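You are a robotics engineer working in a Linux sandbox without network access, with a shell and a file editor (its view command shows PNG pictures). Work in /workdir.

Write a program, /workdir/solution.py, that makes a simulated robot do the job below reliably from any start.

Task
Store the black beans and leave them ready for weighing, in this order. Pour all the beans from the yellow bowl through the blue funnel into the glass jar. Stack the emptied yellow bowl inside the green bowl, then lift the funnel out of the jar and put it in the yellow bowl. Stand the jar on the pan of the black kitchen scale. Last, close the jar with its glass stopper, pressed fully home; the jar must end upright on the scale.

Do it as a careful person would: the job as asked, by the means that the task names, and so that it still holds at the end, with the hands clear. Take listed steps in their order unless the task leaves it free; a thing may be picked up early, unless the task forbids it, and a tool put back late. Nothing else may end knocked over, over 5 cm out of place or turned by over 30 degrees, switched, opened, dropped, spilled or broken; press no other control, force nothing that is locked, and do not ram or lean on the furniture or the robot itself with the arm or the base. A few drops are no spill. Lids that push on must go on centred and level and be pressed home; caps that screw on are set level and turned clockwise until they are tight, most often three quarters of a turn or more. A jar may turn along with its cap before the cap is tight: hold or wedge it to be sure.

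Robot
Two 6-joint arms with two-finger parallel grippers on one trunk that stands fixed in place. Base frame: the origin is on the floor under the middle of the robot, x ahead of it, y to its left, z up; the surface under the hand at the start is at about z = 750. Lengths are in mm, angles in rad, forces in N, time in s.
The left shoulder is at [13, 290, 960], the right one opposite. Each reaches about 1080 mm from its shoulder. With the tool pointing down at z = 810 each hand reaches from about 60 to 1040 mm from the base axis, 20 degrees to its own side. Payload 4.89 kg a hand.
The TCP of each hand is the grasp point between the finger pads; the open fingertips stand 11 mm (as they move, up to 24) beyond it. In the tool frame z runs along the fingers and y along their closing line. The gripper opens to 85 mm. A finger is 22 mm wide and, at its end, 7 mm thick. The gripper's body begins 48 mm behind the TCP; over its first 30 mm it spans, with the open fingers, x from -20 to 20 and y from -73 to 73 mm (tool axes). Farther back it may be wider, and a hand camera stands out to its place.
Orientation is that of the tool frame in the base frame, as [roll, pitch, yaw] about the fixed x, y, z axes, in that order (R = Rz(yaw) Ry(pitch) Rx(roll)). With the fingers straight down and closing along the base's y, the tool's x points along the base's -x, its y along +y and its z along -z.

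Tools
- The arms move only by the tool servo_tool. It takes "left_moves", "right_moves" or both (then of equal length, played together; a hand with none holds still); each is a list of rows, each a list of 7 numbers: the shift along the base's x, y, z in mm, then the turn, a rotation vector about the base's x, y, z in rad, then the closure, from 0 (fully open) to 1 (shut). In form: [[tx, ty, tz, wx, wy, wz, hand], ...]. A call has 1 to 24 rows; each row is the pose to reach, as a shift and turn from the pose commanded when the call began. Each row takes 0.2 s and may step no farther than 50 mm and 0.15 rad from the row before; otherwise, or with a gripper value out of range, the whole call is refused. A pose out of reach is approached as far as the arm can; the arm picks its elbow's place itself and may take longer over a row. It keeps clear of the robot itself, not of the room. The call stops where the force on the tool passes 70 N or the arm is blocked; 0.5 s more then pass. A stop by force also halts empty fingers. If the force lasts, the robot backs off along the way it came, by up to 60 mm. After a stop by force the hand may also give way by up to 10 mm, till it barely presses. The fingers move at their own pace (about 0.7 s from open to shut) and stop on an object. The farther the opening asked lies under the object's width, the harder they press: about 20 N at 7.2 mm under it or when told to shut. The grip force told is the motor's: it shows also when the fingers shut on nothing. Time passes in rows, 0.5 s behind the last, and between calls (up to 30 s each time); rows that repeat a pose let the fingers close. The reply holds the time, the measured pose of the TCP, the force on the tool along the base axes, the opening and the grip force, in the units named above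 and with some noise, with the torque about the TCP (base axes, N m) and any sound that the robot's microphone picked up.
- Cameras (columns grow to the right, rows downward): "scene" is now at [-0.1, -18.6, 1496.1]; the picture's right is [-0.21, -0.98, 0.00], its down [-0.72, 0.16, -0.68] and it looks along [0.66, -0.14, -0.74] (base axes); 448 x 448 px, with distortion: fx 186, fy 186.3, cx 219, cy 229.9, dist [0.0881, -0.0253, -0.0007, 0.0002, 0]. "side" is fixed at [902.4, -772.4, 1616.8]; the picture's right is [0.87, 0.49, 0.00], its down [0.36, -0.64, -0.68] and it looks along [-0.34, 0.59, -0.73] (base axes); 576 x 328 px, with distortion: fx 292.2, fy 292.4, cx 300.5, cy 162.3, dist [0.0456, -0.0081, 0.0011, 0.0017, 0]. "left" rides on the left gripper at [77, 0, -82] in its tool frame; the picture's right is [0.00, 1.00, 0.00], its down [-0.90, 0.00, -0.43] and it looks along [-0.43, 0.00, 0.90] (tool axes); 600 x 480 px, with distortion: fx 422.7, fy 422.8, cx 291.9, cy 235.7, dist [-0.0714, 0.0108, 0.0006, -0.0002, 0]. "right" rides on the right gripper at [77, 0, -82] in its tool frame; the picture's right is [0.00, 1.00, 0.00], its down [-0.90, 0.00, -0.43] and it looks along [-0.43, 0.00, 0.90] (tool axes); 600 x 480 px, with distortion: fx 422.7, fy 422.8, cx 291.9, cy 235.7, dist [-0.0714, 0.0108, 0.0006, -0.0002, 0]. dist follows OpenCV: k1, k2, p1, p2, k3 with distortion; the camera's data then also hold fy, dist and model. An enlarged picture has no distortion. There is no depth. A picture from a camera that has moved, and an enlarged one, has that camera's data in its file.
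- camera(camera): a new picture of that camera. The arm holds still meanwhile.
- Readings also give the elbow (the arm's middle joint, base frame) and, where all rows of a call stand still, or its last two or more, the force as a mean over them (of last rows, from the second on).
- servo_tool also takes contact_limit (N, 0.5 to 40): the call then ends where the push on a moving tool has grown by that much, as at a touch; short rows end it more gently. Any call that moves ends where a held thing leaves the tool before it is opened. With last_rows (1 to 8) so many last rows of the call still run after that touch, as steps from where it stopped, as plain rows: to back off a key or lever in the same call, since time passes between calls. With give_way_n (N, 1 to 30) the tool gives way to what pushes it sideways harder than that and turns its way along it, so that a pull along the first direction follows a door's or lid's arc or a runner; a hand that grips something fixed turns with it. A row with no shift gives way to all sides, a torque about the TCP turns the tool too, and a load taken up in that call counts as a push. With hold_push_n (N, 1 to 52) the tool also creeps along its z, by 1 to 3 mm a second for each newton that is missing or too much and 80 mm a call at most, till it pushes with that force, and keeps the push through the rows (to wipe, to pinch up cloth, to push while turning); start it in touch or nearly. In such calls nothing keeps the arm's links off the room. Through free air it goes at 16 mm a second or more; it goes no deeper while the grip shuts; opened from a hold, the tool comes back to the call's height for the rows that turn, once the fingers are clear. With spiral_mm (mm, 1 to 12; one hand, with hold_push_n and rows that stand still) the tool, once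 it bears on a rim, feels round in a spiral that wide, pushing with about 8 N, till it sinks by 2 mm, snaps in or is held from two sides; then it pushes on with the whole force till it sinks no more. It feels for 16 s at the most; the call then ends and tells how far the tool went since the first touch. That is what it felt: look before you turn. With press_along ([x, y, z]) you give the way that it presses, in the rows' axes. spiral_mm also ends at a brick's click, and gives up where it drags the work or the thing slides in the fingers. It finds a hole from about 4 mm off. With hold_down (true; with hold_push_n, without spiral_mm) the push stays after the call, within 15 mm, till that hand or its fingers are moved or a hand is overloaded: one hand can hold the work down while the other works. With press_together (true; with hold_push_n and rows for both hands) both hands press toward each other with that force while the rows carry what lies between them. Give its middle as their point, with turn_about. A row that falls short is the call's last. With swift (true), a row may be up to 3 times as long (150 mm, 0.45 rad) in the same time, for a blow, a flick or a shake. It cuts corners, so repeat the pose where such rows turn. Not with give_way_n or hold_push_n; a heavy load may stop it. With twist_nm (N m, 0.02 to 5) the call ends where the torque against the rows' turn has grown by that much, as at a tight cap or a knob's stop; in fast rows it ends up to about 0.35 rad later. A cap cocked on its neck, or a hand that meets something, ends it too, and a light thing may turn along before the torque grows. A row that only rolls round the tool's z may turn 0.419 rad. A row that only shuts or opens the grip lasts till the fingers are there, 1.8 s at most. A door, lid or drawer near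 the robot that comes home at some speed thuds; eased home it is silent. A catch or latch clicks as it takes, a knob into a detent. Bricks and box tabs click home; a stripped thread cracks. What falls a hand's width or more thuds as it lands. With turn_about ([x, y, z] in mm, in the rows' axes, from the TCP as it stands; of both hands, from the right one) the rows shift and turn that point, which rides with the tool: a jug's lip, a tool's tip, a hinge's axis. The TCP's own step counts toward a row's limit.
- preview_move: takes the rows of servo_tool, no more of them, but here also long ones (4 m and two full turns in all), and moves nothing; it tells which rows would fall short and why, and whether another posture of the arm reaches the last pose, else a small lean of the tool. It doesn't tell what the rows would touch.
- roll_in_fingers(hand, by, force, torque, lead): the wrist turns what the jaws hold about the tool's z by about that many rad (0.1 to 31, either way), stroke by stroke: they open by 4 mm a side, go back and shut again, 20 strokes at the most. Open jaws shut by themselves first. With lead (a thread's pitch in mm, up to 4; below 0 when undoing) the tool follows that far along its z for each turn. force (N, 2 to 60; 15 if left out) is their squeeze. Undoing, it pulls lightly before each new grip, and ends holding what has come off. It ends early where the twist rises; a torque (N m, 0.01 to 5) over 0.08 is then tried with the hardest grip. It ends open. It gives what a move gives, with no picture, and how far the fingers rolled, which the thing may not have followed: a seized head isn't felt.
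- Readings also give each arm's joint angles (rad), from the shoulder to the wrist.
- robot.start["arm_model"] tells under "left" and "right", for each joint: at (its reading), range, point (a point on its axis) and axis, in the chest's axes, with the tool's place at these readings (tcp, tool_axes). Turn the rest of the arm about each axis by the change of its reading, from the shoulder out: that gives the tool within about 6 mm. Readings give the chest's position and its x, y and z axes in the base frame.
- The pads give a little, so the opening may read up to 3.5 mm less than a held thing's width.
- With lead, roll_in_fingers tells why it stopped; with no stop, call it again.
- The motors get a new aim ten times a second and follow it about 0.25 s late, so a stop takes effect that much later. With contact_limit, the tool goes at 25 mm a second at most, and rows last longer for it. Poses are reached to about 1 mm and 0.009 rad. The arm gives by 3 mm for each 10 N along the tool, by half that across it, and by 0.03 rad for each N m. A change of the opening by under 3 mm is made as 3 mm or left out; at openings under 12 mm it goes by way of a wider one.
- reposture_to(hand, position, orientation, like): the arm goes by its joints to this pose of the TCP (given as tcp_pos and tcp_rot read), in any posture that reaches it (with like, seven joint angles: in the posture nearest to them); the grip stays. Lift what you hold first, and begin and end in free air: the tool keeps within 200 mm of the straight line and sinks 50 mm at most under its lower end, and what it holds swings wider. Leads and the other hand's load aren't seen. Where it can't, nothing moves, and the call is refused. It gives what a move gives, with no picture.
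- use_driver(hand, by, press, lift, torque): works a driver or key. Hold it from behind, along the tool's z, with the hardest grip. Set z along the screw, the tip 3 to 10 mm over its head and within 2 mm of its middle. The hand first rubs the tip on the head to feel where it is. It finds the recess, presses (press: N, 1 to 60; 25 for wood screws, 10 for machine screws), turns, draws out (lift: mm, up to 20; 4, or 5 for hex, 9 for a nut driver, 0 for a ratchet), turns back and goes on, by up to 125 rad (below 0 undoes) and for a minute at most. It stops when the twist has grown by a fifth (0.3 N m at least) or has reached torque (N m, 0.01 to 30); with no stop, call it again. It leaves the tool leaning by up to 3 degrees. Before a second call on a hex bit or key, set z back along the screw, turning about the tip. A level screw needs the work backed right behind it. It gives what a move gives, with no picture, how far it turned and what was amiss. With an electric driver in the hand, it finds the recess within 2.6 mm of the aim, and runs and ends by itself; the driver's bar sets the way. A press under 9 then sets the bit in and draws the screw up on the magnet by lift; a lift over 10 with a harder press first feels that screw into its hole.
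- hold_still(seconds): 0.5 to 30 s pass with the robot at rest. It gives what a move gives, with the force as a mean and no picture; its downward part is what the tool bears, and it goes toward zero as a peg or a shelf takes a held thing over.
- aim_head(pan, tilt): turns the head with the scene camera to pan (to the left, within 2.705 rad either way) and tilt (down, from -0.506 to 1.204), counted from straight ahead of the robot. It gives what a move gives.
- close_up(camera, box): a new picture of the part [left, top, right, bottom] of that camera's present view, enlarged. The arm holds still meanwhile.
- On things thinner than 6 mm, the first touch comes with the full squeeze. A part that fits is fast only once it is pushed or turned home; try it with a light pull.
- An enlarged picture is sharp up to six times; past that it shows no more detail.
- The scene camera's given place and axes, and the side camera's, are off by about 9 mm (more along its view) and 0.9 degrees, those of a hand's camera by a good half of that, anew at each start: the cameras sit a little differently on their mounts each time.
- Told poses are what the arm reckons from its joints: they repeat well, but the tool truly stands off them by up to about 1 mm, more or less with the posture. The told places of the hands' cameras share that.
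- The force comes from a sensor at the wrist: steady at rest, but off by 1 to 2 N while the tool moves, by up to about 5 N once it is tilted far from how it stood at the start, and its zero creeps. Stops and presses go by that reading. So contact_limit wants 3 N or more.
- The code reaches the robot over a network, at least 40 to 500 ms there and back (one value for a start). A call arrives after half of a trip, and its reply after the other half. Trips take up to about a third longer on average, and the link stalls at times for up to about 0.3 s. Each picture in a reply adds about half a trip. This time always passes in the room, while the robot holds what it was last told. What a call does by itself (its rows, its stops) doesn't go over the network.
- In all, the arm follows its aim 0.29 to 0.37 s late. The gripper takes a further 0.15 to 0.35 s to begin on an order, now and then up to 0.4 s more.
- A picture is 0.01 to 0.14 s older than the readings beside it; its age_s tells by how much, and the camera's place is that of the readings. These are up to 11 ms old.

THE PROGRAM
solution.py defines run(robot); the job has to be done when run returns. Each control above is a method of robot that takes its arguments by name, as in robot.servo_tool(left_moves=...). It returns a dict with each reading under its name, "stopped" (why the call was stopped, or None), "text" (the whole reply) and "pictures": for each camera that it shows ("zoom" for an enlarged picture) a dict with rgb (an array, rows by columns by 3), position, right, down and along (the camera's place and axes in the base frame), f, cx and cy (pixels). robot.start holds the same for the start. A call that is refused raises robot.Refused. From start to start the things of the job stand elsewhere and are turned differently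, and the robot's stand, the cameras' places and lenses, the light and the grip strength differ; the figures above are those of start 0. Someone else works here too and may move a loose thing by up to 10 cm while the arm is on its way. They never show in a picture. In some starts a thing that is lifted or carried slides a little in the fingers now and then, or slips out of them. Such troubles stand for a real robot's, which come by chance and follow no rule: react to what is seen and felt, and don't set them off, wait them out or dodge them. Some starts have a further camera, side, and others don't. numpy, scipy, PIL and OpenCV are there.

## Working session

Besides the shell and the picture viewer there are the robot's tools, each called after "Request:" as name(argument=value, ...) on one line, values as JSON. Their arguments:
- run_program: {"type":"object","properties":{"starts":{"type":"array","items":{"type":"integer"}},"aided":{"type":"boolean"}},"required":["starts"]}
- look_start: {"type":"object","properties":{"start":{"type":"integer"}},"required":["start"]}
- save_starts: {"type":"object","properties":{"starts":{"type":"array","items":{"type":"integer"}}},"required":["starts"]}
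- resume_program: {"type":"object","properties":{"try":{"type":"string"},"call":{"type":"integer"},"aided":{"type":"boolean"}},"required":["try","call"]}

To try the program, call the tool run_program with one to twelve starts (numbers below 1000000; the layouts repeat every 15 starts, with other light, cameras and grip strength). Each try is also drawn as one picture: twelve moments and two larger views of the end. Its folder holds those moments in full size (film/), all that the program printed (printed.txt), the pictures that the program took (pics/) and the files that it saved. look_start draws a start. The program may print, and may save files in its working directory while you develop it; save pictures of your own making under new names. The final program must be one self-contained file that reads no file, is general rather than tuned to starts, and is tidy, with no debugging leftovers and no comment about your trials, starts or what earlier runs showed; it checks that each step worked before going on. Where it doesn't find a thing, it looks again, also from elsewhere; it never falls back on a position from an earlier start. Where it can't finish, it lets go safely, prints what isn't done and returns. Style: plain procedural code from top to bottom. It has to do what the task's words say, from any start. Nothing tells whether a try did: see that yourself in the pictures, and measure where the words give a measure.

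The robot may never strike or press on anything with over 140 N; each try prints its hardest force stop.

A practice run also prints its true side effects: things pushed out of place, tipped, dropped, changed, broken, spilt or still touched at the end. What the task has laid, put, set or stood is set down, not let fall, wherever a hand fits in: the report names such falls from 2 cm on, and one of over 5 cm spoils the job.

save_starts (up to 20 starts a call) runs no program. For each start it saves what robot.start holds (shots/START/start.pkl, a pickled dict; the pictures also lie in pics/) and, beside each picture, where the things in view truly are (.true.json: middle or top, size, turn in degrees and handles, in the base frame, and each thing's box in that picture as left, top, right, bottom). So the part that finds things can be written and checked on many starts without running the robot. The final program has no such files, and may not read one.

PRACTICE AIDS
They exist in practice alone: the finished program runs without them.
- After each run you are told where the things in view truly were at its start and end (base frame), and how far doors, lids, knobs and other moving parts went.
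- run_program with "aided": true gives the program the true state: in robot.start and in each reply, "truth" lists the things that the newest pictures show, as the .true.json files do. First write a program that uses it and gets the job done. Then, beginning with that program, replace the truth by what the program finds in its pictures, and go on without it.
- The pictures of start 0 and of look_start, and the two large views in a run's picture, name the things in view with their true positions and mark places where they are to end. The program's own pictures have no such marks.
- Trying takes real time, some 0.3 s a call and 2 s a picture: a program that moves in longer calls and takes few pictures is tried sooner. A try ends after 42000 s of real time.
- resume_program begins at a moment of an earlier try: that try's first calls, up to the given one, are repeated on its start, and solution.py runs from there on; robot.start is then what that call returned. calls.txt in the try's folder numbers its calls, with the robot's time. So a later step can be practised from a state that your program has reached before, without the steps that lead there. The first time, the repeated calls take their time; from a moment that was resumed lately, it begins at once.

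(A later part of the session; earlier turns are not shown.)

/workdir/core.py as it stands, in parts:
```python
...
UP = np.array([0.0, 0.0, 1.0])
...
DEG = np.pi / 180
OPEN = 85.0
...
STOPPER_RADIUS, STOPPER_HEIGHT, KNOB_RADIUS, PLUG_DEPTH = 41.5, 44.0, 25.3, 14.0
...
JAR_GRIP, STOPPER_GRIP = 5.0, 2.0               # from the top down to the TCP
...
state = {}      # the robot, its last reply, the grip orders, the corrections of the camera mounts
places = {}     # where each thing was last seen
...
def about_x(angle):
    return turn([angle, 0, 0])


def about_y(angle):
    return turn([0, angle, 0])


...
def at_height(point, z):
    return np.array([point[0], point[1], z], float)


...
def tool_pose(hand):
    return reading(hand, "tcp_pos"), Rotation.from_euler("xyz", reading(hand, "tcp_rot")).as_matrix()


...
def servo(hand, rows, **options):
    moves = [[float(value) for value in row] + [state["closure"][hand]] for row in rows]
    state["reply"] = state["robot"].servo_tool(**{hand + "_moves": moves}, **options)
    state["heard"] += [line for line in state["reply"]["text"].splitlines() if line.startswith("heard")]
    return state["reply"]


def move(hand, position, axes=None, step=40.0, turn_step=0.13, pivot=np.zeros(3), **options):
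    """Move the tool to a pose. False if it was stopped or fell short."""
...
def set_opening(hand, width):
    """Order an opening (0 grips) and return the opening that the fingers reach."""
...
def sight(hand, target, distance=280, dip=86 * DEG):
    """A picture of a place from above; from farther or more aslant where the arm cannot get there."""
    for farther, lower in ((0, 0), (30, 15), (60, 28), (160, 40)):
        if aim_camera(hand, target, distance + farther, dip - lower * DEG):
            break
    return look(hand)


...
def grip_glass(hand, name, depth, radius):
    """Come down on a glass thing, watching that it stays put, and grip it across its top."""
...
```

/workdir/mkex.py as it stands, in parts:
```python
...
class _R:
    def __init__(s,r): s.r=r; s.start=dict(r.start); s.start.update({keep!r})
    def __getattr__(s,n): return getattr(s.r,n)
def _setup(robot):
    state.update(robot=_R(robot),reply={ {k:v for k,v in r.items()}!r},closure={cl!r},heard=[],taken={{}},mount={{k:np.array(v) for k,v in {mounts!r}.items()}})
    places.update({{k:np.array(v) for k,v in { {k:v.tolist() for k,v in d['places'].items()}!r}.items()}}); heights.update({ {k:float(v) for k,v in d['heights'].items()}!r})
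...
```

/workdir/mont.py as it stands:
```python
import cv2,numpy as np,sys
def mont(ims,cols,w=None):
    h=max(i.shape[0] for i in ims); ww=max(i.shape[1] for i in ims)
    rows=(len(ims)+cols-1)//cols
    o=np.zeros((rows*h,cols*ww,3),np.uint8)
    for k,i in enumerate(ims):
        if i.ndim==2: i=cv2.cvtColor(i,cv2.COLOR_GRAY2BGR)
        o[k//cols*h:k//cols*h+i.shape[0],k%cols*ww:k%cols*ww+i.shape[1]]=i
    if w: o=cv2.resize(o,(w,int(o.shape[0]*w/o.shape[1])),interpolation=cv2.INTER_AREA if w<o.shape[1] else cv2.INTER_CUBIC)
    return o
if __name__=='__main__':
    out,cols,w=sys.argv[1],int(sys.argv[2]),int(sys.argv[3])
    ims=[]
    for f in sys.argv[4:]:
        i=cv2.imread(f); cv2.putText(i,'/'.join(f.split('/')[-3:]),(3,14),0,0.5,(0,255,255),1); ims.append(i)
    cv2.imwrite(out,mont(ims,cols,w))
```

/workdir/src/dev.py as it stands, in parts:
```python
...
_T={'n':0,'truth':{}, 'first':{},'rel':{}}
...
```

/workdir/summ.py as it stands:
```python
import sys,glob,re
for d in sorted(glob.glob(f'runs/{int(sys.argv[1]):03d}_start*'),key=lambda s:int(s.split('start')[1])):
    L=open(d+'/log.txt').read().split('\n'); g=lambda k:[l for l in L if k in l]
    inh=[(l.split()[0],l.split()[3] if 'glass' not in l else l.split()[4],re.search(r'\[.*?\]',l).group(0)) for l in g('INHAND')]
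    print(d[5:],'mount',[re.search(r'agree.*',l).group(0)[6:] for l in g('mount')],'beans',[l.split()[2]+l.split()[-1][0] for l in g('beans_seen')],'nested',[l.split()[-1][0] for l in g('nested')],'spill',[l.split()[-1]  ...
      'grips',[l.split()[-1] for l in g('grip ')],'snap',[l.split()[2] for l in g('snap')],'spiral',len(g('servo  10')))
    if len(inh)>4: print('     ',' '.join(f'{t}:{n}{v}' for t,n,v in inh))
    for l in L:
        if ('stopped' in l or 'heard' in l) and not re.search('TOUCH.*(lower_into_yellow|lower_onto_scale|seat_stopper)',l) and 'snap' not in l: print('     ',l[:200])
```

Request:
run_program(starts=[26,27,28,29,30,31,32,33,34,35,36,37], aided=true)

```text
start 26: the program ran to its end; ended at 469 s after 289 calls; force stops 0; side effects: none; picture: runs/017_start26/film.png
truly, at the start (base frame, mm): bowl middle [648.0, 22.0, 779.0], turned 90.0 degrees; glass jar middle [773.0, 11.0, 806.0], turned 85.0 degrees; green bowl top [555.0, -298.0, 755.0], turned 24.0 degrees; funnel middle [773.0, 7.0, 856.0], turned 90.0 degrees; yellow bowl top [648.0, 22.0, 755.0], turned 90.0 degrees; kitchen scale pan top [470.0, -11.0, 768.0], turned -180.0 degrees; bowl middle [555.0, -298.0, 779.0], turned 24.0 degrees
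truly, at the end (base frame, mm): bowl middle [555.0, -298.0, 791.0], turned 73.0 degrees; glass jar middle [470.0, -10.0, 824.0], turned 85.0 degrees; green bowl top [555.0, -298.0, 755.0], turned 23.0 degrees; funnel middle [554.0, -302.0, 803.0], turned 85.0 degrees; yellow bowl top [554.0, -297.0, 767.0], turned 73.0 degrees; kitchen scale pan top [470.0, -11.0, 768.0], turned -180.0 degrees; bowl middle [555.0, -298.0, 779.0], turned 23.0 degrees
truly, parts that move: kitchen scale tare button slides from 0 (shut) to 2 (open) mm: -0 at the start, -0 to -0 on the way, -0 at the end
real 563 pics 95

start 27: the program ran to its end; ended at 370 s after 219 calls; force stops 0; side effects: none; picture: runs/017_start27/film.png
truly, at the start (base frame, mm): bowl middle [581.0, -169.0, 779.0], turned 90.0 degrees; glass jar middle [691.0, -26.0, 806.0], turned 85.0 degrees; green bowl top [795.0, -314.0, 755.0], turned 109.0 degrees; funnel middle [691.0, -30.0, 856.0], turned 90.0 degrees; yellow bowl top [581.0, -169.0, 755.0], turned 90.0 degrees; kitchen scale pan top [388.0, -48.0, 768.0], turned -180.0 degrees; glass stopper middle [698.0, 263.0, 772.0], turned 90.0 degrees; bowl middle [795.0, -314.0, 779.0], turned 109.0 degrees; kitchen scale middle [388.0, -30.0, 759.0], turned -180.0 degrees
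truly, at the end (base frame, mm): bowl middle [793.0, -312.0, 790.0], turned 87.0 degrees; glass jar middle [386.0, -49.0, 824.0], turned 86.0 degrees; green bowl top [795.0, -314.0, 755.0], turned 109.0 degrees; funnel middle [792.0, -318.0, 802.0], turned 88.0 degrees; yellow bowl top [792.0, -311.0, 766.0], turned 87.0 degrees; kitchen scale pan top [388.0, -48.0, 768.0], turned -180.0 degrees
truly, parts that move: kitchen scale tare button slides from 0 (shut) to 2 (open) mm: -0 at the start, -0 to -0 on the way, -0 at the end
real 431 pics 65

start 28: the program ran to its end; ended at 390 s after 241 calls; force stops 0; side effects: none; picture: runs/017_start28/film.png
truly, at the start (base frame, mm): bowl middle [670.0, 70.0, 779.0], turned 92.0 degrees; glass jar middle [773.0, -183.0, 806.0], turned 85.0 degrees; green bowl top [600.0, -452.0, 755.0], turned -87.0 degrees; funnel middle [773.0, -187.0, 856.0], turned 90.0 degrees; yellow bowl top [670.0, 70.0, 755.0], turned 92.0 degrees; kitchen scale pan top [470.0, -205.0, 768.0], turned -180.0 degrees; bowl middle [600.0, -452.0, 779.0], turned -87.0 degrees; kitchen scale middle [470.0, -187.0, 759.0], turned -180.0 degrees
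truly, at the end (base frame, mm): bowl middle [599.0, -452.0, 790.0], turned 50.0 degrees; glass jar middle [468.0, -205.0, 824.0], turned 86.0 degrees; green bowl top [600.0, -452.0, 755.0], turned -87.0 degrees; funnel middle [598.0, -458.0, 802.0], turned 90.0 degrees; yellow bowl top [598.0, -452.0, 766.0], turned 50.0 degrees; kitchen scale pan top [470.0, -205.0, 768.0], turned -180.0 degrees; glass stopper middle [468.0, -205.0, 888.0], turned 90.0 degrees; bowl middle [600.0, -452.0, 779.0], turned -87.0 degrees
truly, parts that move: kitchen scale tare button slides from 0 (shut) to 2 (open) mm: -0 at the start, -0 to -0 on the way, -0 at the end
227 MOVED v54 glass jar [773.0, -183.0, 806.0] -> [770.0, -182.0, 806.0] tilt 0 lower_into_yellow<move_funnel
real 463 pics 71

start 29: the program ran to its end; ended at 374 s after 215 calls; force stops 0; side effects: none; picture: runs/017_start29/film.png
truly, at the start (base frame, mm): bowl middle [654.0, -188.0, 779.0], turned 5.0 degrees; glass jar middle [673.0, -19.0, 806.0], turned 85.0 degrees; green bowl top [578.0, -450.0, 755.0], turned -152.0 degrees; funnel middle [673.0, -23.0, 856.0], turned 90.0 degrees; yellow bowl top [654.0, -188.0, 755.0], turned 5.0 degrees; kitchen scale pan top [370.0, -41.0, 768.0], turned -180.0 degrees; kitchen scale middle [370.0, -23.0, 759.0], turned -180.0 degrees
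truly, at the end (base frame, mm): bowl middle [577.0, -449.0, 791.0], turned -3.0 degrees; glass jar middle [368.0, -40.0, 824.0], turned 86.0 degrees; green bowl top [578.0, -450.0, 755.0], turned -152.0 degrees; funnel middle [576.0, -453.0, 804.0], turned 88.0 degrees; yellow bowl top [577.0, -449.0, 767.0], turned -3.0 degrees; kitchen scale pan top [370.0, -41.0, 768.0], turned -180.0 degrees; bowl middle [578.0, -450.0, 779.0], turned -152.0 degrees
truly, parts that move: kitchen scale tare button slides from 0 (shut) to 2 (open) mm: -0 at the start, -0 to -0 on the way, -0 at the end
real 450 pics 64

start 30: the program ran to its end; ended at 370 s after 238 calls; force stops 0; side effects: none; picture: runs/017_start30/film.png
truly, at the start (base frame, mm): bowl middle [671.0, -11.0, 779.0], turned 91.0 degrees; glass jar middle [723.0, -169.0, 806.0], turned 85.0 degrees; green bowl top [787.0, -492.0, 755.0], turned 125.0 degrees; funnel middle [723.0, -173.0, 856.0], turned 90.0 degrees; yellow bowl top [671.0, -11.0, 755.0], turned 91.0 degrees; kitchen scale pan top [420.0, -191.0, 768.0], turned -180.0 degrees
truly, at the end (base frame, mm): bowl middle [785.0, -490.0, 792.0], turned 72.0 degrees; glass jar middle [421.0, -192.0, 824.0], turned 79.0 degrees; green bowl top [787.0, -492.0, 755.0], turned 125.0 degrees; funnel middle [785.0, -497.0, 804.0], turned 86.0 degrees; yellow bowl top [783.0, -489.0, 768.0], turned 72.0 degrees; kitchen scale pan top [420.0, -191.0, 768.0], turned -180.0 degrees; glass stopper middle [421.0, -192.0, 888.0], turned 90.0 degrees
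truly, parts that move: kitchen scale tare button slides from 0 (shut) to 2 (open) mm: -0 at the start, -0 to -0 on the way, -0 at the end
real 438 pics 72

start 31: the program ran to its end; ended at 352 s after 218 calls; force stops 0; side effects: none; picture: runs/017_start31/film.png
truly, at the start (base frame, mm): bowl middle [605.0, 35.0, 779.0], turned 90.0 degrees; glass jar middle [730.0, 24.0, 806.0], turned 85.0 degrees; green bowl top [637.0, -165.0, 755.0], turned 71.0 degrees; funnel middle [730.0, 20.0, 856.0], turned 90.0 degrees; yellow bowl top [605.0, 35.0, 755.0], turned 90.0 degrees; kitchen scale pan top [427.0, 2.0, 768.0], turned -180.0 degrees; bowl middle [637.0, -165.0, 779.0], turned 71.0 degrees
truly, at the end (base frame, mm): bowl middle [637.0, -165.0, 788.0], turned 95.0 degrees; glass jar middle [428.0, 2.0, 824.0], turned 85.0 degrees; green bowl top [637.0, -165.0, 755.0], turned 72.0 degrees; funnel middle [634.0, -170.0, 800.0], turned 88.0 degrees; yellow bowl top [637.0, -165.0, 764.0], turned 95.0 degrees; kitchen scale pan top [427.0, 2.0, 768.0], turned -180.0 degrees
truly, parts that move: kitchen scale tare button slides from 0 (shut) to 2 (open) mm: -0 at the start, -0 to -0 on the way, -0 at the end
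real 431 pics 65

start 32: the program ran to its end; ended at 479 s after 226 calls; force stops 0; side effects: none; picture: runs/017_start32/film.png
truly, at the start (base frame, mm): bowl middle [632.0, 78.0, 779.0], turned 145.0 degrees; glass jar middle [673.0, -151.0, 806.0], turned 85.0 degrees; green bowl top [563.0, -353.0, 755.0], turned 135.0 degrees; funnel middle [673.0, -155.0, 856.0], turned 90.0 degrees; yellow bowl top [632.0, 78.0, 755.0], turned 145.0 degrees; kitchen scale pan top [370.0, -173.0, 768.0], turned -180.0 degrees; bowl middle [563.0, -353.0, 779.0], turned 135.0 degrees; glass stopper middle [648.0, 263.0, 772.0], turned 90.0 degrees; kitchen scale middle [370.0, -155.0, 759.0], turned -180.0 degrees; kitchen scale tare button middle [315.0, -69.0, 769.0], slid to -0.0 (shut 0.0, open 2.0)
truly, at the end (base frame, mm): bowl middle [560.0, -351.0, 790.0], turned 156.0 degrees; glass jar middle [368.0, -174.0, 824.0], turned 86.0 degrees; green bowl top [563.0, -352.0, 755.0], turned 134.0 degrees; funnel middle [560.0, -357.0, 802.0], turned 89.0 degrees; yellow bowl top [559.0, -350.0, 766.0], turned 156.0 degrees; kitchen scale pan top [370.0, -173.0, 768.0], turned -180.0 degrees; glass stopper middle [368.0, -174.0, 888.0], turned 90.0 degrees; bowl middle [563.0, -352.0, 779.0], turned 134.0 degrees
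truly, parts that move: kitchen scale tare button slides from 0 (shut) to 2 (open) mm: -0 at the start, -0 to -0 on the way, -0 at the end
real 530 pics 67

start 33: the program ran to its end; ended at 360 s after 215 calls; force stops 0; side effects: none; picture: runs/017_start33/film.png
truly, at the start (base frame, mm): bowl middle [598.0, -86.0, 779.0], turned 90.0 degrees; glass jar middle [723.0, -97.0, 806.0], turned 85.0 degrees; green bowl top [595.0, -360.0, 755.0], turned -10.0 degrees; funnel middle [723.0, -101.0, 856.0], turned 90.0 degrees; yellow bowl top [598.0, -86.0, 755.0], turned 90.0 degrees; kitchen scale pan top [420.0, -119.0, 768.0], turned -180.0 degrees; bowl middle [595.0, -360.0, 779.0], turned -10.0 degrees; kitchen scale tare button middle [365.0, -15.0, 769.0], slid to -0.0 (shut 0.0, open 2.0)
truly, at the end (base frame, mm): bowl middle [595.0, -360.0, 788.0], turned 58.0 degrees; glass jar middle [420.0, -120.0, 824.0], turned 84.0 degrees; green bowl top [595.0, -360.0, 755.0], turned -9.0 degrees; funnel middle [592.0, -365.0, 800.0], turned 85.0 degrees; yellow bowl top [595.0, -360.0, 764.0], turned 58.0 degrees; kitchen scale pan top [420.0, -119.0, 768.0], turned -180.0 degrees; glass stopper middle [420.0, -120.0, 888.0], turned 90.0 degrees; bowl middle [595.0, -360.0, 779.0], turned -9.0 degrees
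truly, parts that move: kitchen scale tare button slides from 0 (shut) to 2 (open) mm: -0 at the start, -0 to -0 on the way, -0 at the end
real 431 pics 64

start 34: the program ran to its end; ended at 371 s after 225 calls; force stops 0; side effects: none; picture: runs/017_start34/film.png
truly, at the start (base frame, mm): bowl middle [608.0, -15.0, 779.0], turned 90.0 degrees; glass jar middle [733.0, -26.0, 806.0], turned 85.0 degrees; green bowl top [760.0, -188.0, 755.0], turned 2.0 degrees; funnel middle [733.0, -30.0, 856.0], turned 90.0 degrees; yellow bowl top [608.0, -15.0, 755.0], turned 90.0 degrees; kitchen scale pan top [430.0, -48.0, 768.0], turned 180.0 degrees
truly, at the end (base frame, mm): bowl middle [759.0, -187.0, 792.0], turned 79.0 degrees; glass jar middle [430.0, -48.0, 824.0], turned 85.0 degrees; green bowl top [760.0, -188.0, 755.0], turned 1.0 degrees; funnel middle [759.0, -193.0, 804.0], turned 90.0 degrees; yellow bowl top [758.0, -186.0, 768.0], turned 79.0 degrees; kitchen scale pan top [430.0, -48.0, 768.0], turned -180.0 degrees
truly, parts that move: kitchen scale tare button slides from 0 (shut) to 2 (open) mm: -0 at the start, -0 to -0 on the way, -0 at the end
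real 447 pics 68

start 35: the program ran to its end; ended at 439 s after 252 calls; force stops 0; side effects: none; picture: runs/017_start35/film.png
truly, at the start (base frame, mm): bowl middle [648.0, -153.0, 779.0], turned 90.0 degrees; glass jar middle [773.0, -164.0, 806.0], turned 85.0 degrees; green bowl top [609.0, -497.0, 755.0], turned -103.0 degrees; funnel middle [773.0, -168.0, 856.0], turned 90.0 degrees; yellow bowl top [648.0, -153.0, 755.0], turned 90.0 degrees; kitchen scale pan top [470.0, -186.0, 768.0], turned 180.0 degrees; bowl middle [609.0, -497.0, 779.0], turned -103.0 degrees; kitchen scale tare button middle [415.0, -82.0, 769.0], slid to -0.0 (shut 0.0, open 2.0); kitchen scale middle [470.0, -168.0, 759.0], turned 180.0 degrees
truly, at the end (base frame, mm): bowl middle [609.0, -497.0, 788.0], turned 33.0 degrees; glass jar middle [468.0, -186.0, 824.0], turned 85.0 degrees; green bowl top [609.0, -497.0, 755.0], turned -102.0 degrees; funnel middle [606.0, -504.0, 800.0], turned 83.0 degrees; yellow bowl top [609.0, -497.0, 764.0], turned 33.0 degrees; kitchen scale pan top [470.0, -186.0, 768.0], turned -180.0 degrees; glass stopper middle [468.0, -186.0, 888.0], turned 86.0 degrees; bowl middle [609.0, -497.0, 779.0], turned -102.0 degrees
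truly, parts that move: kitchen scale tare button slides from 0 (shut) to 2 (open) mm: -0 at the start, -0 to -0 on the way, -0 at the end
real 500 pics 74

start 36: the program ran to its end; ended at 398 s after 235 calls; force stops 0; side effects: none; picture: runs/017_start36/film.png
truly, at the start (base frame, mm): bowl middle [695.0, 0.0, 779.0], turned 2.0 degrees; glass jar middle [723.0, -207.0, 806.0], turned 85.0 degrees; green bowl top [897.0, -431.0, 755.0], turned 31.0 degrees; funnel middle [723.0, -211.0, 856.0], turned 90.0 degrees; yellow bowl top [695.0, 0.0, 755.0], turned 2.0 degrees; kitchen scale pan top [420.0, -229.0, 768.0], turned 180.0 degrees
truly, at the end (base frame, mm): bowl middle [897.0, -431.0, 788.0], turned -13.0 degrees; glass jar middle [422.0, -230.0, 824.0], turned 85.0 degrees; green bowl top [897.0, -431.0, 755.0], turned 32.0 degrees; funnel middle [894.0, -436.0, 800.0], turned 88.0 degrees; yellow bowl top [897.0, -431.0, 764.0], turned -13.0 degrees; kitchen scale pan top [420.0, -229.0, 768.0], turned -180.0 degrees; glass stopper middle [422.0, -230.0, 888.0], turned 90.0 degrees; kitchen scale middle [420.0, -211.0, 759.0], turned -180.0 degrees
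truly, parts that move: kitchen scale tare button slides from 0 (shut) to 2 (open) mm: -0 at the start, -0 to -0 on the way, -0 at the end
real 460 pics 69

start 37: the program ran to its end; ended at 377 s after 236 calls; force stops 0; side effects: none; picture: runs/017_start37/film.png
truly, at the start (base frame, mm): bowl middle [715.0, 49.0, 779.0], turned 115.0 degrees; glass jar middle [723.0, -163.0, 806.0], turned 85.0 degrees; green bowl top [663.0, -446.0, 755.0], turned -14.0 degrees; funnel middle [723.0, -167.0, 856.0], turned 90.0 degrees; yellow bowl top [715.0, 49.0, 755.0], turned 115.0 degrees; kitchen scale pan top [420.0, -185.0, 768.0], turned -180.0 degrees
truly, at the end (base frame, mm): bowl middle [661.0, -446.0, 792.0], turned 108.0 degrees; glass jar middle [418.0, -186.0, 824.0], turned 86.0 degrees; green bowl top [663.0, -446.0, 755.0], turned -14.0 degrees; funnel middle [661.0, -447.0, 805.0], turned 92.0 degrees; yellow bowl top [659.0, -446.0, 768.0], turned 108.0 degrees; kitchen scale pan top [420.0, -185.0, 768.0], turned -180.0 degrees; glass stopper middle [418.0, -186.0, 888.0], turned 87.0 degrees
truly, parts that move: kitchen scale tare button slides from 0 (shut) to 2 (open) mm: -0 at the start, -0 to -0 on the way, -0 at the end
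real 442 pics 71
```

```bash
cd /workdir; sed -i 's/if len(inh)>4:/if len(inh)>7:/' summ.py; python3 summ.py 17 | cut -c1-260; grep -n "funnel\|blue\|MOVED" runs/017_start28/log.txt | cut -c1-150; python3 dv.py 17 3 1500 28/52 53 54 26/47 26/45 26/46
```

```text
017_start26 mount ['0.81 15', '0.92 12'] beans ['v48T', 'v75F'] nested ['T'] spill ['v81'] grips ['4.4', '4.8', '80.4', '80.4', '50.8', '50.8'] snap ['15'] spiral 0
017_start27 mount ['0.88 12', '0.89 14'] beans ['v46F'] nested ['T'] spill ['v52'] grips ['5.2', '5.2', '80.8', '80.8', '50.8', '50.8'] snap ['30'] spiral 0
017_start28 mount ['0.94 6', '0.97 8'] beans ['v44F'] nested ['T'] spill ['v50'] grips ['4.8', '5.2', '80.7', '80.7', '50.7', '50.7'] snap ['30'] spiral 0
017_start29 mount ['0.9 12', '0.88 12'] beans ['v46F'] nested ['T'] spill ['v52'] grips ['4.0', '5.3', '80.9', '80.9', '50.8', '50.8'] snap ['50'] spiral 0
017_start30 mount ['0.97 11', '0.95 12'] beans ['v49F'] nested ['T'] spill ['v55'] grips ['5.2', '5.2', '80.8', '79.5', '50.8', '50.8'] snap ['15'] spiral 0
017_start31 mount ['0.9 17', '0.85 16'] beans ['v46F'] nested ['T'] spill ['v52'] grips ['5.6', '5.3', '80.9', '80.9', '50.8', '50.8'] snap ['30'] spiral 0
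017_start32 mount ['0.91 9', '0.98 9'] beans ['v46F'] nested ['T'] spill ['v52'] grips ['4.9', '5.2', '80.8', '80.8', '50.8', '50.8'] snap ['15'] spiral 0
017_start33 mount ['0.9 15', '0.89 14'] beans ['v46F'] nested ['T'] spill ['v52'] grips ['4.4', '5.2', '80.4', '80.4', '50.8', '50.8'] snap ['30'] spiral 0
017_start34 mount ['0.78 16', '0.79 16'] beans ['v49F'] nested ['T'] spill ['v55'] grips ['4.1', '5.2', '80.8', '80.8', '50.8', '50.8'] snap ['30'] spiral 0
017_start35 mount ['0.92 15', '0.89 13'] beans ['v48F'] nested ['T'] spill ['v54'] grips ['5.6', '5.3', '80.9', '80.9', '50.8', '50.8'] snap ['30'] spiral 0
017_start36 mount ['0.96 8', '0.99 9'] beans ['v48F'] nested ['T'] spill ['v54'] grips ['4.8', '5.2', '80.8', '80.8', '50.8', '50.8'] snap ['30'] spiral 0
017_start37 mount ['0.96 8', '0.96 8'] beans ['v49F'] nested ['T'] spill ['v55'] grips ['5.1', '5.1', '80.6', '80.6', '50.9', '50.9'] snap ['30'] spiral 0
6:62 locate v14 right blue [771.9, -183.1, 892.0] err [-1.1, -0.1]
24:202 locate v51 right blue [772.1, -183.6, 892.0] err [-0.9, -0.6]
26:227 MOVED v54 glass jar [773.0, -183.0, 806.0] -> [770.0, -182.0, 806.0] tilt 0 lower_into_yellow<move_funnel
27:227 INHAND v54 funnel [-5.0, 35.7, 47.3] tilt 1
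28:231 servo stopped in row 12 (right hand): TOUCH  [] [557.1, -452.8, 846.0] [-0.6, -0.1, 0.6] w 5.2 move<carry<lower_into_yellow<move_funnel
29:240 PUT v55 funnel [598.0, -458.0, 802.0] tilt 3
30:240 funnel_in_bowl v55 -> True
```

View /workdir/v/a.png

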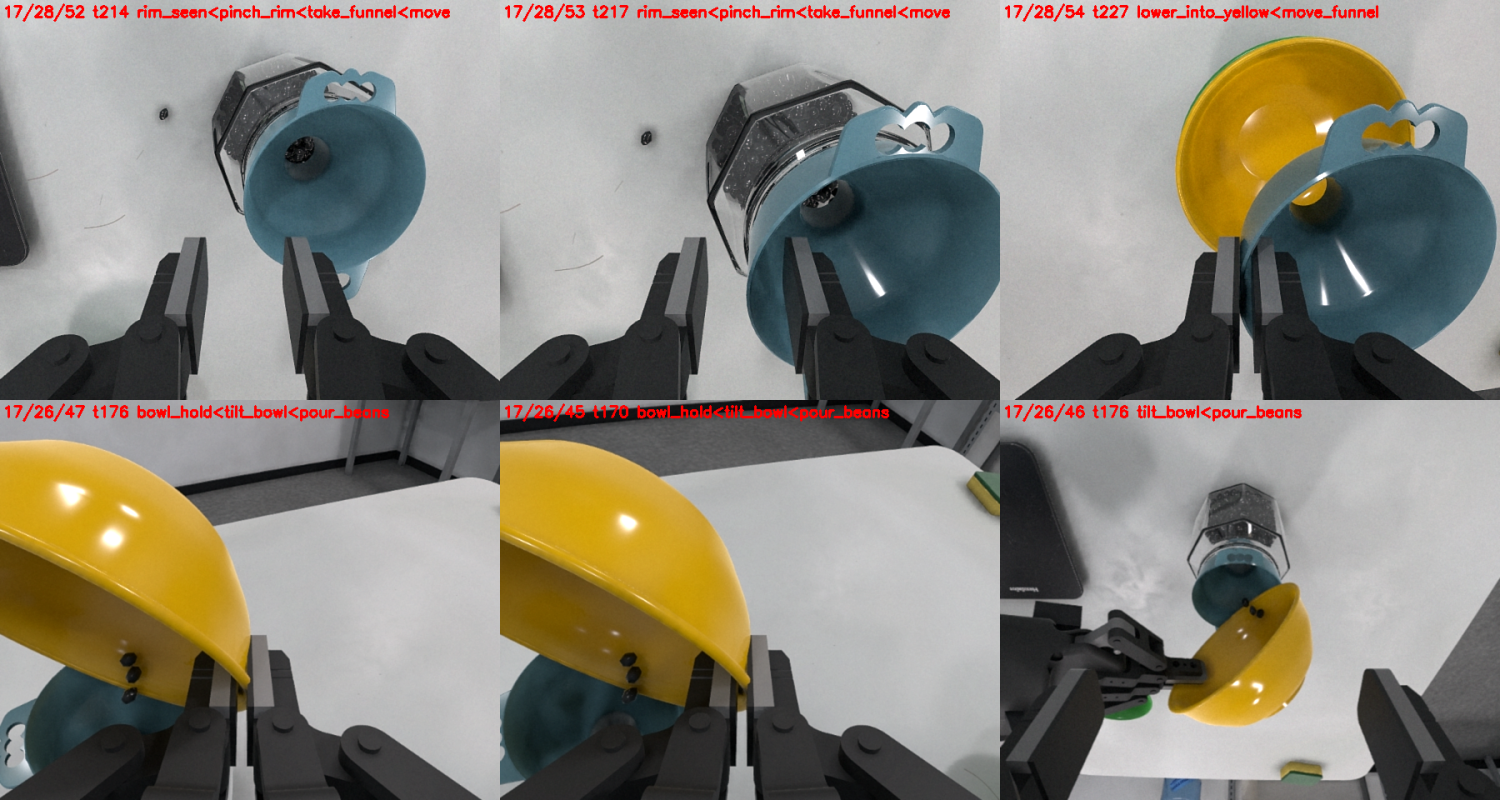

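```bash
cd /workdir && grep -n "stopper" runs/017_start27/log.txt | cut -c1-120 | head -3; cat > ex3.py <<'E'
def run(robot):
    _setup(robot)
    rng=np.random.default_rng(1)
    for k in range(8):
        p,R=tool_pose('left')
        move('left',at_height(p,955))
        move('left',np.array([640,200,955.+15*(k%3)]),about_y(rng.normal()*0.04)@about_x(rng.normal()*0.04)@R)
        state['closure']['left']=0.3
        d=np.array([-1,-1,0.15])*(0 if k%2==0 else 15)
        servo('left',[[*(d*i),0,0,0] for i in range(1,6)]); state['robot'].hold_still(seconds=2); set_opening('left',OPEN)
        move('left',tool_pose('left')[0],R)
        sight('left',np.array([630,190,790.]),450); t=_T['truth']['glass stopper']; print(k,t['centre'],t['tilt'])
        places['stopper']=np.array(t['centre'])+22*UP
        if t['tilt']>10:
            sight('left',np.array(t['centre']),220); sight('left',np.array(t['centre']),220,55*DEG); return
        grip_glass('left','stopper',STOPPER_GRIP,KNOB_RADIUS)
E
python3 mkex.py 17 27 65 ex3.py
```

```text
33:320 locate v63 left stopper [697.2, 262.6, 794.0] err [-0.8, -0.4]
37:345 INHAND v65 glass stopper [-0.5, -0.1, 20.2] tilt 0
39:354 servo stopped in row 14 (left hand): TOUCH  [] [386.1, -48.7, 909.5] [-0.3, 0.0, 0.7] w 50.8 move<seat_stopper<cl
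resume call ['208', '345.4', 's', 'camera']
```

```bash
cd /workdir && sed -i "s/    rng=np.random.default_rng(1)/    rng=np.random.default_rng(1); grip_glass('left','stopper',STOPPER_GRIP,KNOB_RADIUS)/" ex3.py && python3 mkex.py 17 27 63 ex3.py
```

```text
resume call ['196', '320.2', 's', 'camera']
```

Request:
resume_program(try="017_start27", call=196, aided=true)

```text
start 27: the program crashed; ended at 325 s after 2 calls; force stops 0; side effects: none; picture: runs/018_start27/film.png
truly, at the start (base frame, mm): bowl middle [581.0, -169.0, 779.0], turned 90.0 degrees; glass jar middle [691.0, -26.0, 806.0], turned 85.0 degrees; green bowl top [795.0, -314.0, 755.0], turned 109.0 degrees; funnel middle [691.0, -30.0, 856.0], turned 90.0 degrees; yellow bowl top [581.0, -169.0, 755.0], turned 90.0 degrees; kitchen scale pan top [388.0, -48.0, 768.0], turned -180.0 degrees; glass stopper middle [698.0, 263.0, 772.0], turned 90.0 degrees; bowl middle [795.0, -314.0, 779.0], turned 109.0 degrees; kitchen scale middle [388.0, -30.0, 759.0], turned -180.0 degrees
truly, at the end (base frame, mm): bowl middle [793.0, -312.0, 790.0], turned 87.0 degrees; glass jar middle [386.0, -48.0, 824.0], turned 86.0 degrees; green bowl top [795.0, -314.0, 755.0], turned 109.0 degrees; funnel middle [792.0, -318.0, 802.0], turned 88.0 degrees; yellow bowl top [792.0, -311.0, 766.0], turned 87.0 degrees; kitchen scale pan top [388.0, -48.0, 768.0], turned -180.0 degrees
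Traceback (most recent call last):
  File "solution.py", line 1280, in run
    rng=np.random.default_rng(1); grip_glass('left','stopper',STOPPER_GRIP,KNOB_RADIUS)
                                  ~~~~~~~~~~^^^^^^^^^^^^^^^^^^^^^^^^^^^^^^^^^^^^^^^^^^^
  File "solution.py", line 1028, in grip_glass
    top = locate(hand, name)
  File "solution.py", line 1241, in _g
    r=f(*a,**k); after(r,*a,**k); return r
  File "solution.py", line 643, in locate
    for guess in hints(hand, name):
                 ~~~~~^^^^^^^^^^^^
  File "solution.py", line 633, in hints
    for view in head_views():
                ~~~~~~~~~~^^
  File "solution.py", line 591, in head_views
    scene = as_view(state["robot"].start["pictures"]["scene"])
                    ~~~~~~~~~~~~~~~~~~~~~~~~~~~~~~~~^^^^^^^^^
KeyError: 'scene'
```

```bash
cd /workdir && sed -i "s/    rng=np.random.default_rng(1);/    places['stopper']=np.array([698,263,794.]); rng=np.random.default_rng(1);/" ex3.py && sed -i "s/s.start.update({keep!r})/s.start.update({keep!r}); s.start['pictures']=r.camera(camera='scene')['pictures']/" mkex.py && python3 mkex.py 17 27 63 ex3.py
```

```text
resume call ['196', '320.2', 's', 'camera']
```

Request:
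resume_program(try="017_start27", call=196, aided=true)

```text
start 27: the program ran to its end; ended at 588 s after 186 calls; force stops 0; side effects: jar/cap is still touched; jar/cap was dropped, not set down; picture: runs/019_start27/film.png
truly, at the start (base frame, mm): bowl middle [581.0, -169.0, 779.0], turned 90.0 degrees; glass jar middle [691.0, -26.0, 806.0], turned 85.0 degrees; green bowl top [795.0, -314.0, 755.0], turned 109.0 degrees; funnel middle [691.0, -30.0, 856.0], turned 90.0 degrees; yellow bowl top [581.0, -169.0, 755.0], turned 90.0 degrees; kitchen scale pan top [388.0, -48.0, 768.0], turned -180.0 degrees; glass stopper middle [698.0, 263.0, 772.0], turned 90.0 degrees; bowl middle [795.0, -314.0, 779.0], turned 109.0 degrees; kitchen scale middle [388.0, -30.0, 759.0], turned -180.0 degrees
truly, at the end (base frame, mm): bowl middle [793.0, -312.0, 790.0], turned 87.0 degrees; glass jar middle [386.0, -48.0, 824.0], turned 86.0 degrees; green bowl top [795.0, -314.0, 755.0], turned 109.0 degrees; funnel middle [792.0, -318.0, 802.0], turned 88.0 degrees; yellow bowl top [792.0, -311.0, 766.0], turned 87.0 degrees; glass stopper middle [677.0, 240.0, 772.0], turned 101.0 degrees; kitchen scale tare button middle [333.0, 56.0, 769.0], slid to -0.0 (shut 0.0, open 2.0); kitchen scale middle [388.0, -30.0, 759.0], turned -180.0 degrees
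truly, parts that move: kitchen scale tare button slides from 0 (shut) to 2 (open) mm: -0 at the start, -0 to -0 on the way, -0 at the end
340 servo   ['heard: thud'] [640.6, 199.9, 955.2] [0.4, 0.0, 0.2] w 59.6 
348 MOVED v3 glass stopper [698.0, 263.0, 772.0] -> [640.0, 165.0, 772.0] tilt 0 sight
0 [640.0, 165.0, 772.0] 0
366 servo   ['heard: thud'] [565.4, 124.7, 981.1] [0.3, 0.2, -0.1] w 60.5 
373 MOVED v6 glass stopper [640.0, 165.0, 772.0] -> [692.0, 231.0, 772.0] tilt 0 sight
1 [692.0, 231.0, 772.0] 0
392 servo   ['heard: thud'] [640.7, 200.7, 984.4] [0.0, -0.5, 0.5] w 60.1 
399 MOVED v9 glass stopper [692.0, 231.0, 772.0] -> [631.0, 175.0, 772.0] tilt 0 sight
2 [631.0, 175.0, 772.0] 0
424 servo   ['heard: thud'] [564.9, 125.3, 965.9] [0.3, -0.3, -0.3] w 60.1 
433 MOVED v14 glass stopper [631.0, 175.0, 772.0] -> [683.0, 242.0, 772.0] tilt 0 sight
3 [683.0, 242.0, 772.0] 0
451 servo   ['heard: thud'] [640.0, 200.3, 969.6] [0.8, -0.8, 0.1] w 59.2 
459 MOVED v17 glass stopper [683.0, 242.0, 772.0] -> [615.0, 124.0, 772.0] tilt 0 sight
4 [615.0, 124.0, 772.0] 0
515 servo   ['heard: thud'] [565.1, 124.7, 996.0] [0.4, -0.1, -0.2] w 59.6 
523 MOVED v29 glass stopper [615.0, 124.0, 772.0] -> [727.0, 168.0, 772.0] tilt 0 sight
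5 [727.0, 168.0, 772.0] 0
541 servo   ['heard: thud'] [640.3, 200.2, 954.6] [0.2, -0.3, 0.0] w 59.2 
550 MOVED v32 glass stopper [727.0, 168.0, 772.0] -> [644.0, 249.0, 772.0] tilt 0 sight
6 [644.0, 249.0, 772.0] 0
567 servo   ['heard: thud'] [564.8, 125.4, 980.3] [0.4, -0.1, 0.5] w 59.2 
575 MOVED v35 glass stopper [644.0, 249.0, 772.0] -> [677.0, 239.0, 772.0] tilt 0 sight
7 [677.0, 239.0, 772.0] 0
```

```bash
cd /workdir && grep -v "servo\|MOVED" runs/019_start27/log.txt | cut -c1-120 | head -30; python3 dv.py 19 4 1600 27/10 11 12 13 18 19 20 21 22 26 27 28
```

```text
324 locate v1 left stopper [699.8, 263.8, 794.0] err [1.8, 0.8]
334 grip left 50.8
352 locate v4 left stopper [639.5, 165.4, 794.0] err [-0.5, 0.4]
361 grip left 50.8
377 locate v7 left stopper [694.0, 231.5, 794.0] err [2.0, 0.5]
387 grip left 50.0
410 locate v12 left stopper [633.2, 174.7, 794.0] err [2.2, -0.3]
419 grip left 50.0
436 locate v15 left stopper [684.6, 242.1, 794.0] err [1.6, 0.1]
446 grip left 50.4
500 locate v27 left stopper [616.7, 124.4, 794.0] err [1.7, 0.4]
510 grip left 50.8
526 locate v30 left stopper [729.3, 167.7, 794.0] err [2.3, -0.3]
536 grip left 50.4
553 locate v33 left stopper [645.9, 249.1, 794.0] err [1.9, 0.1]
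563 grip left 50.8
578 locate v36 left stopper [679.3, 239.7, 794.0] err [2.3, 0.7]
588 grip left 50.4
```

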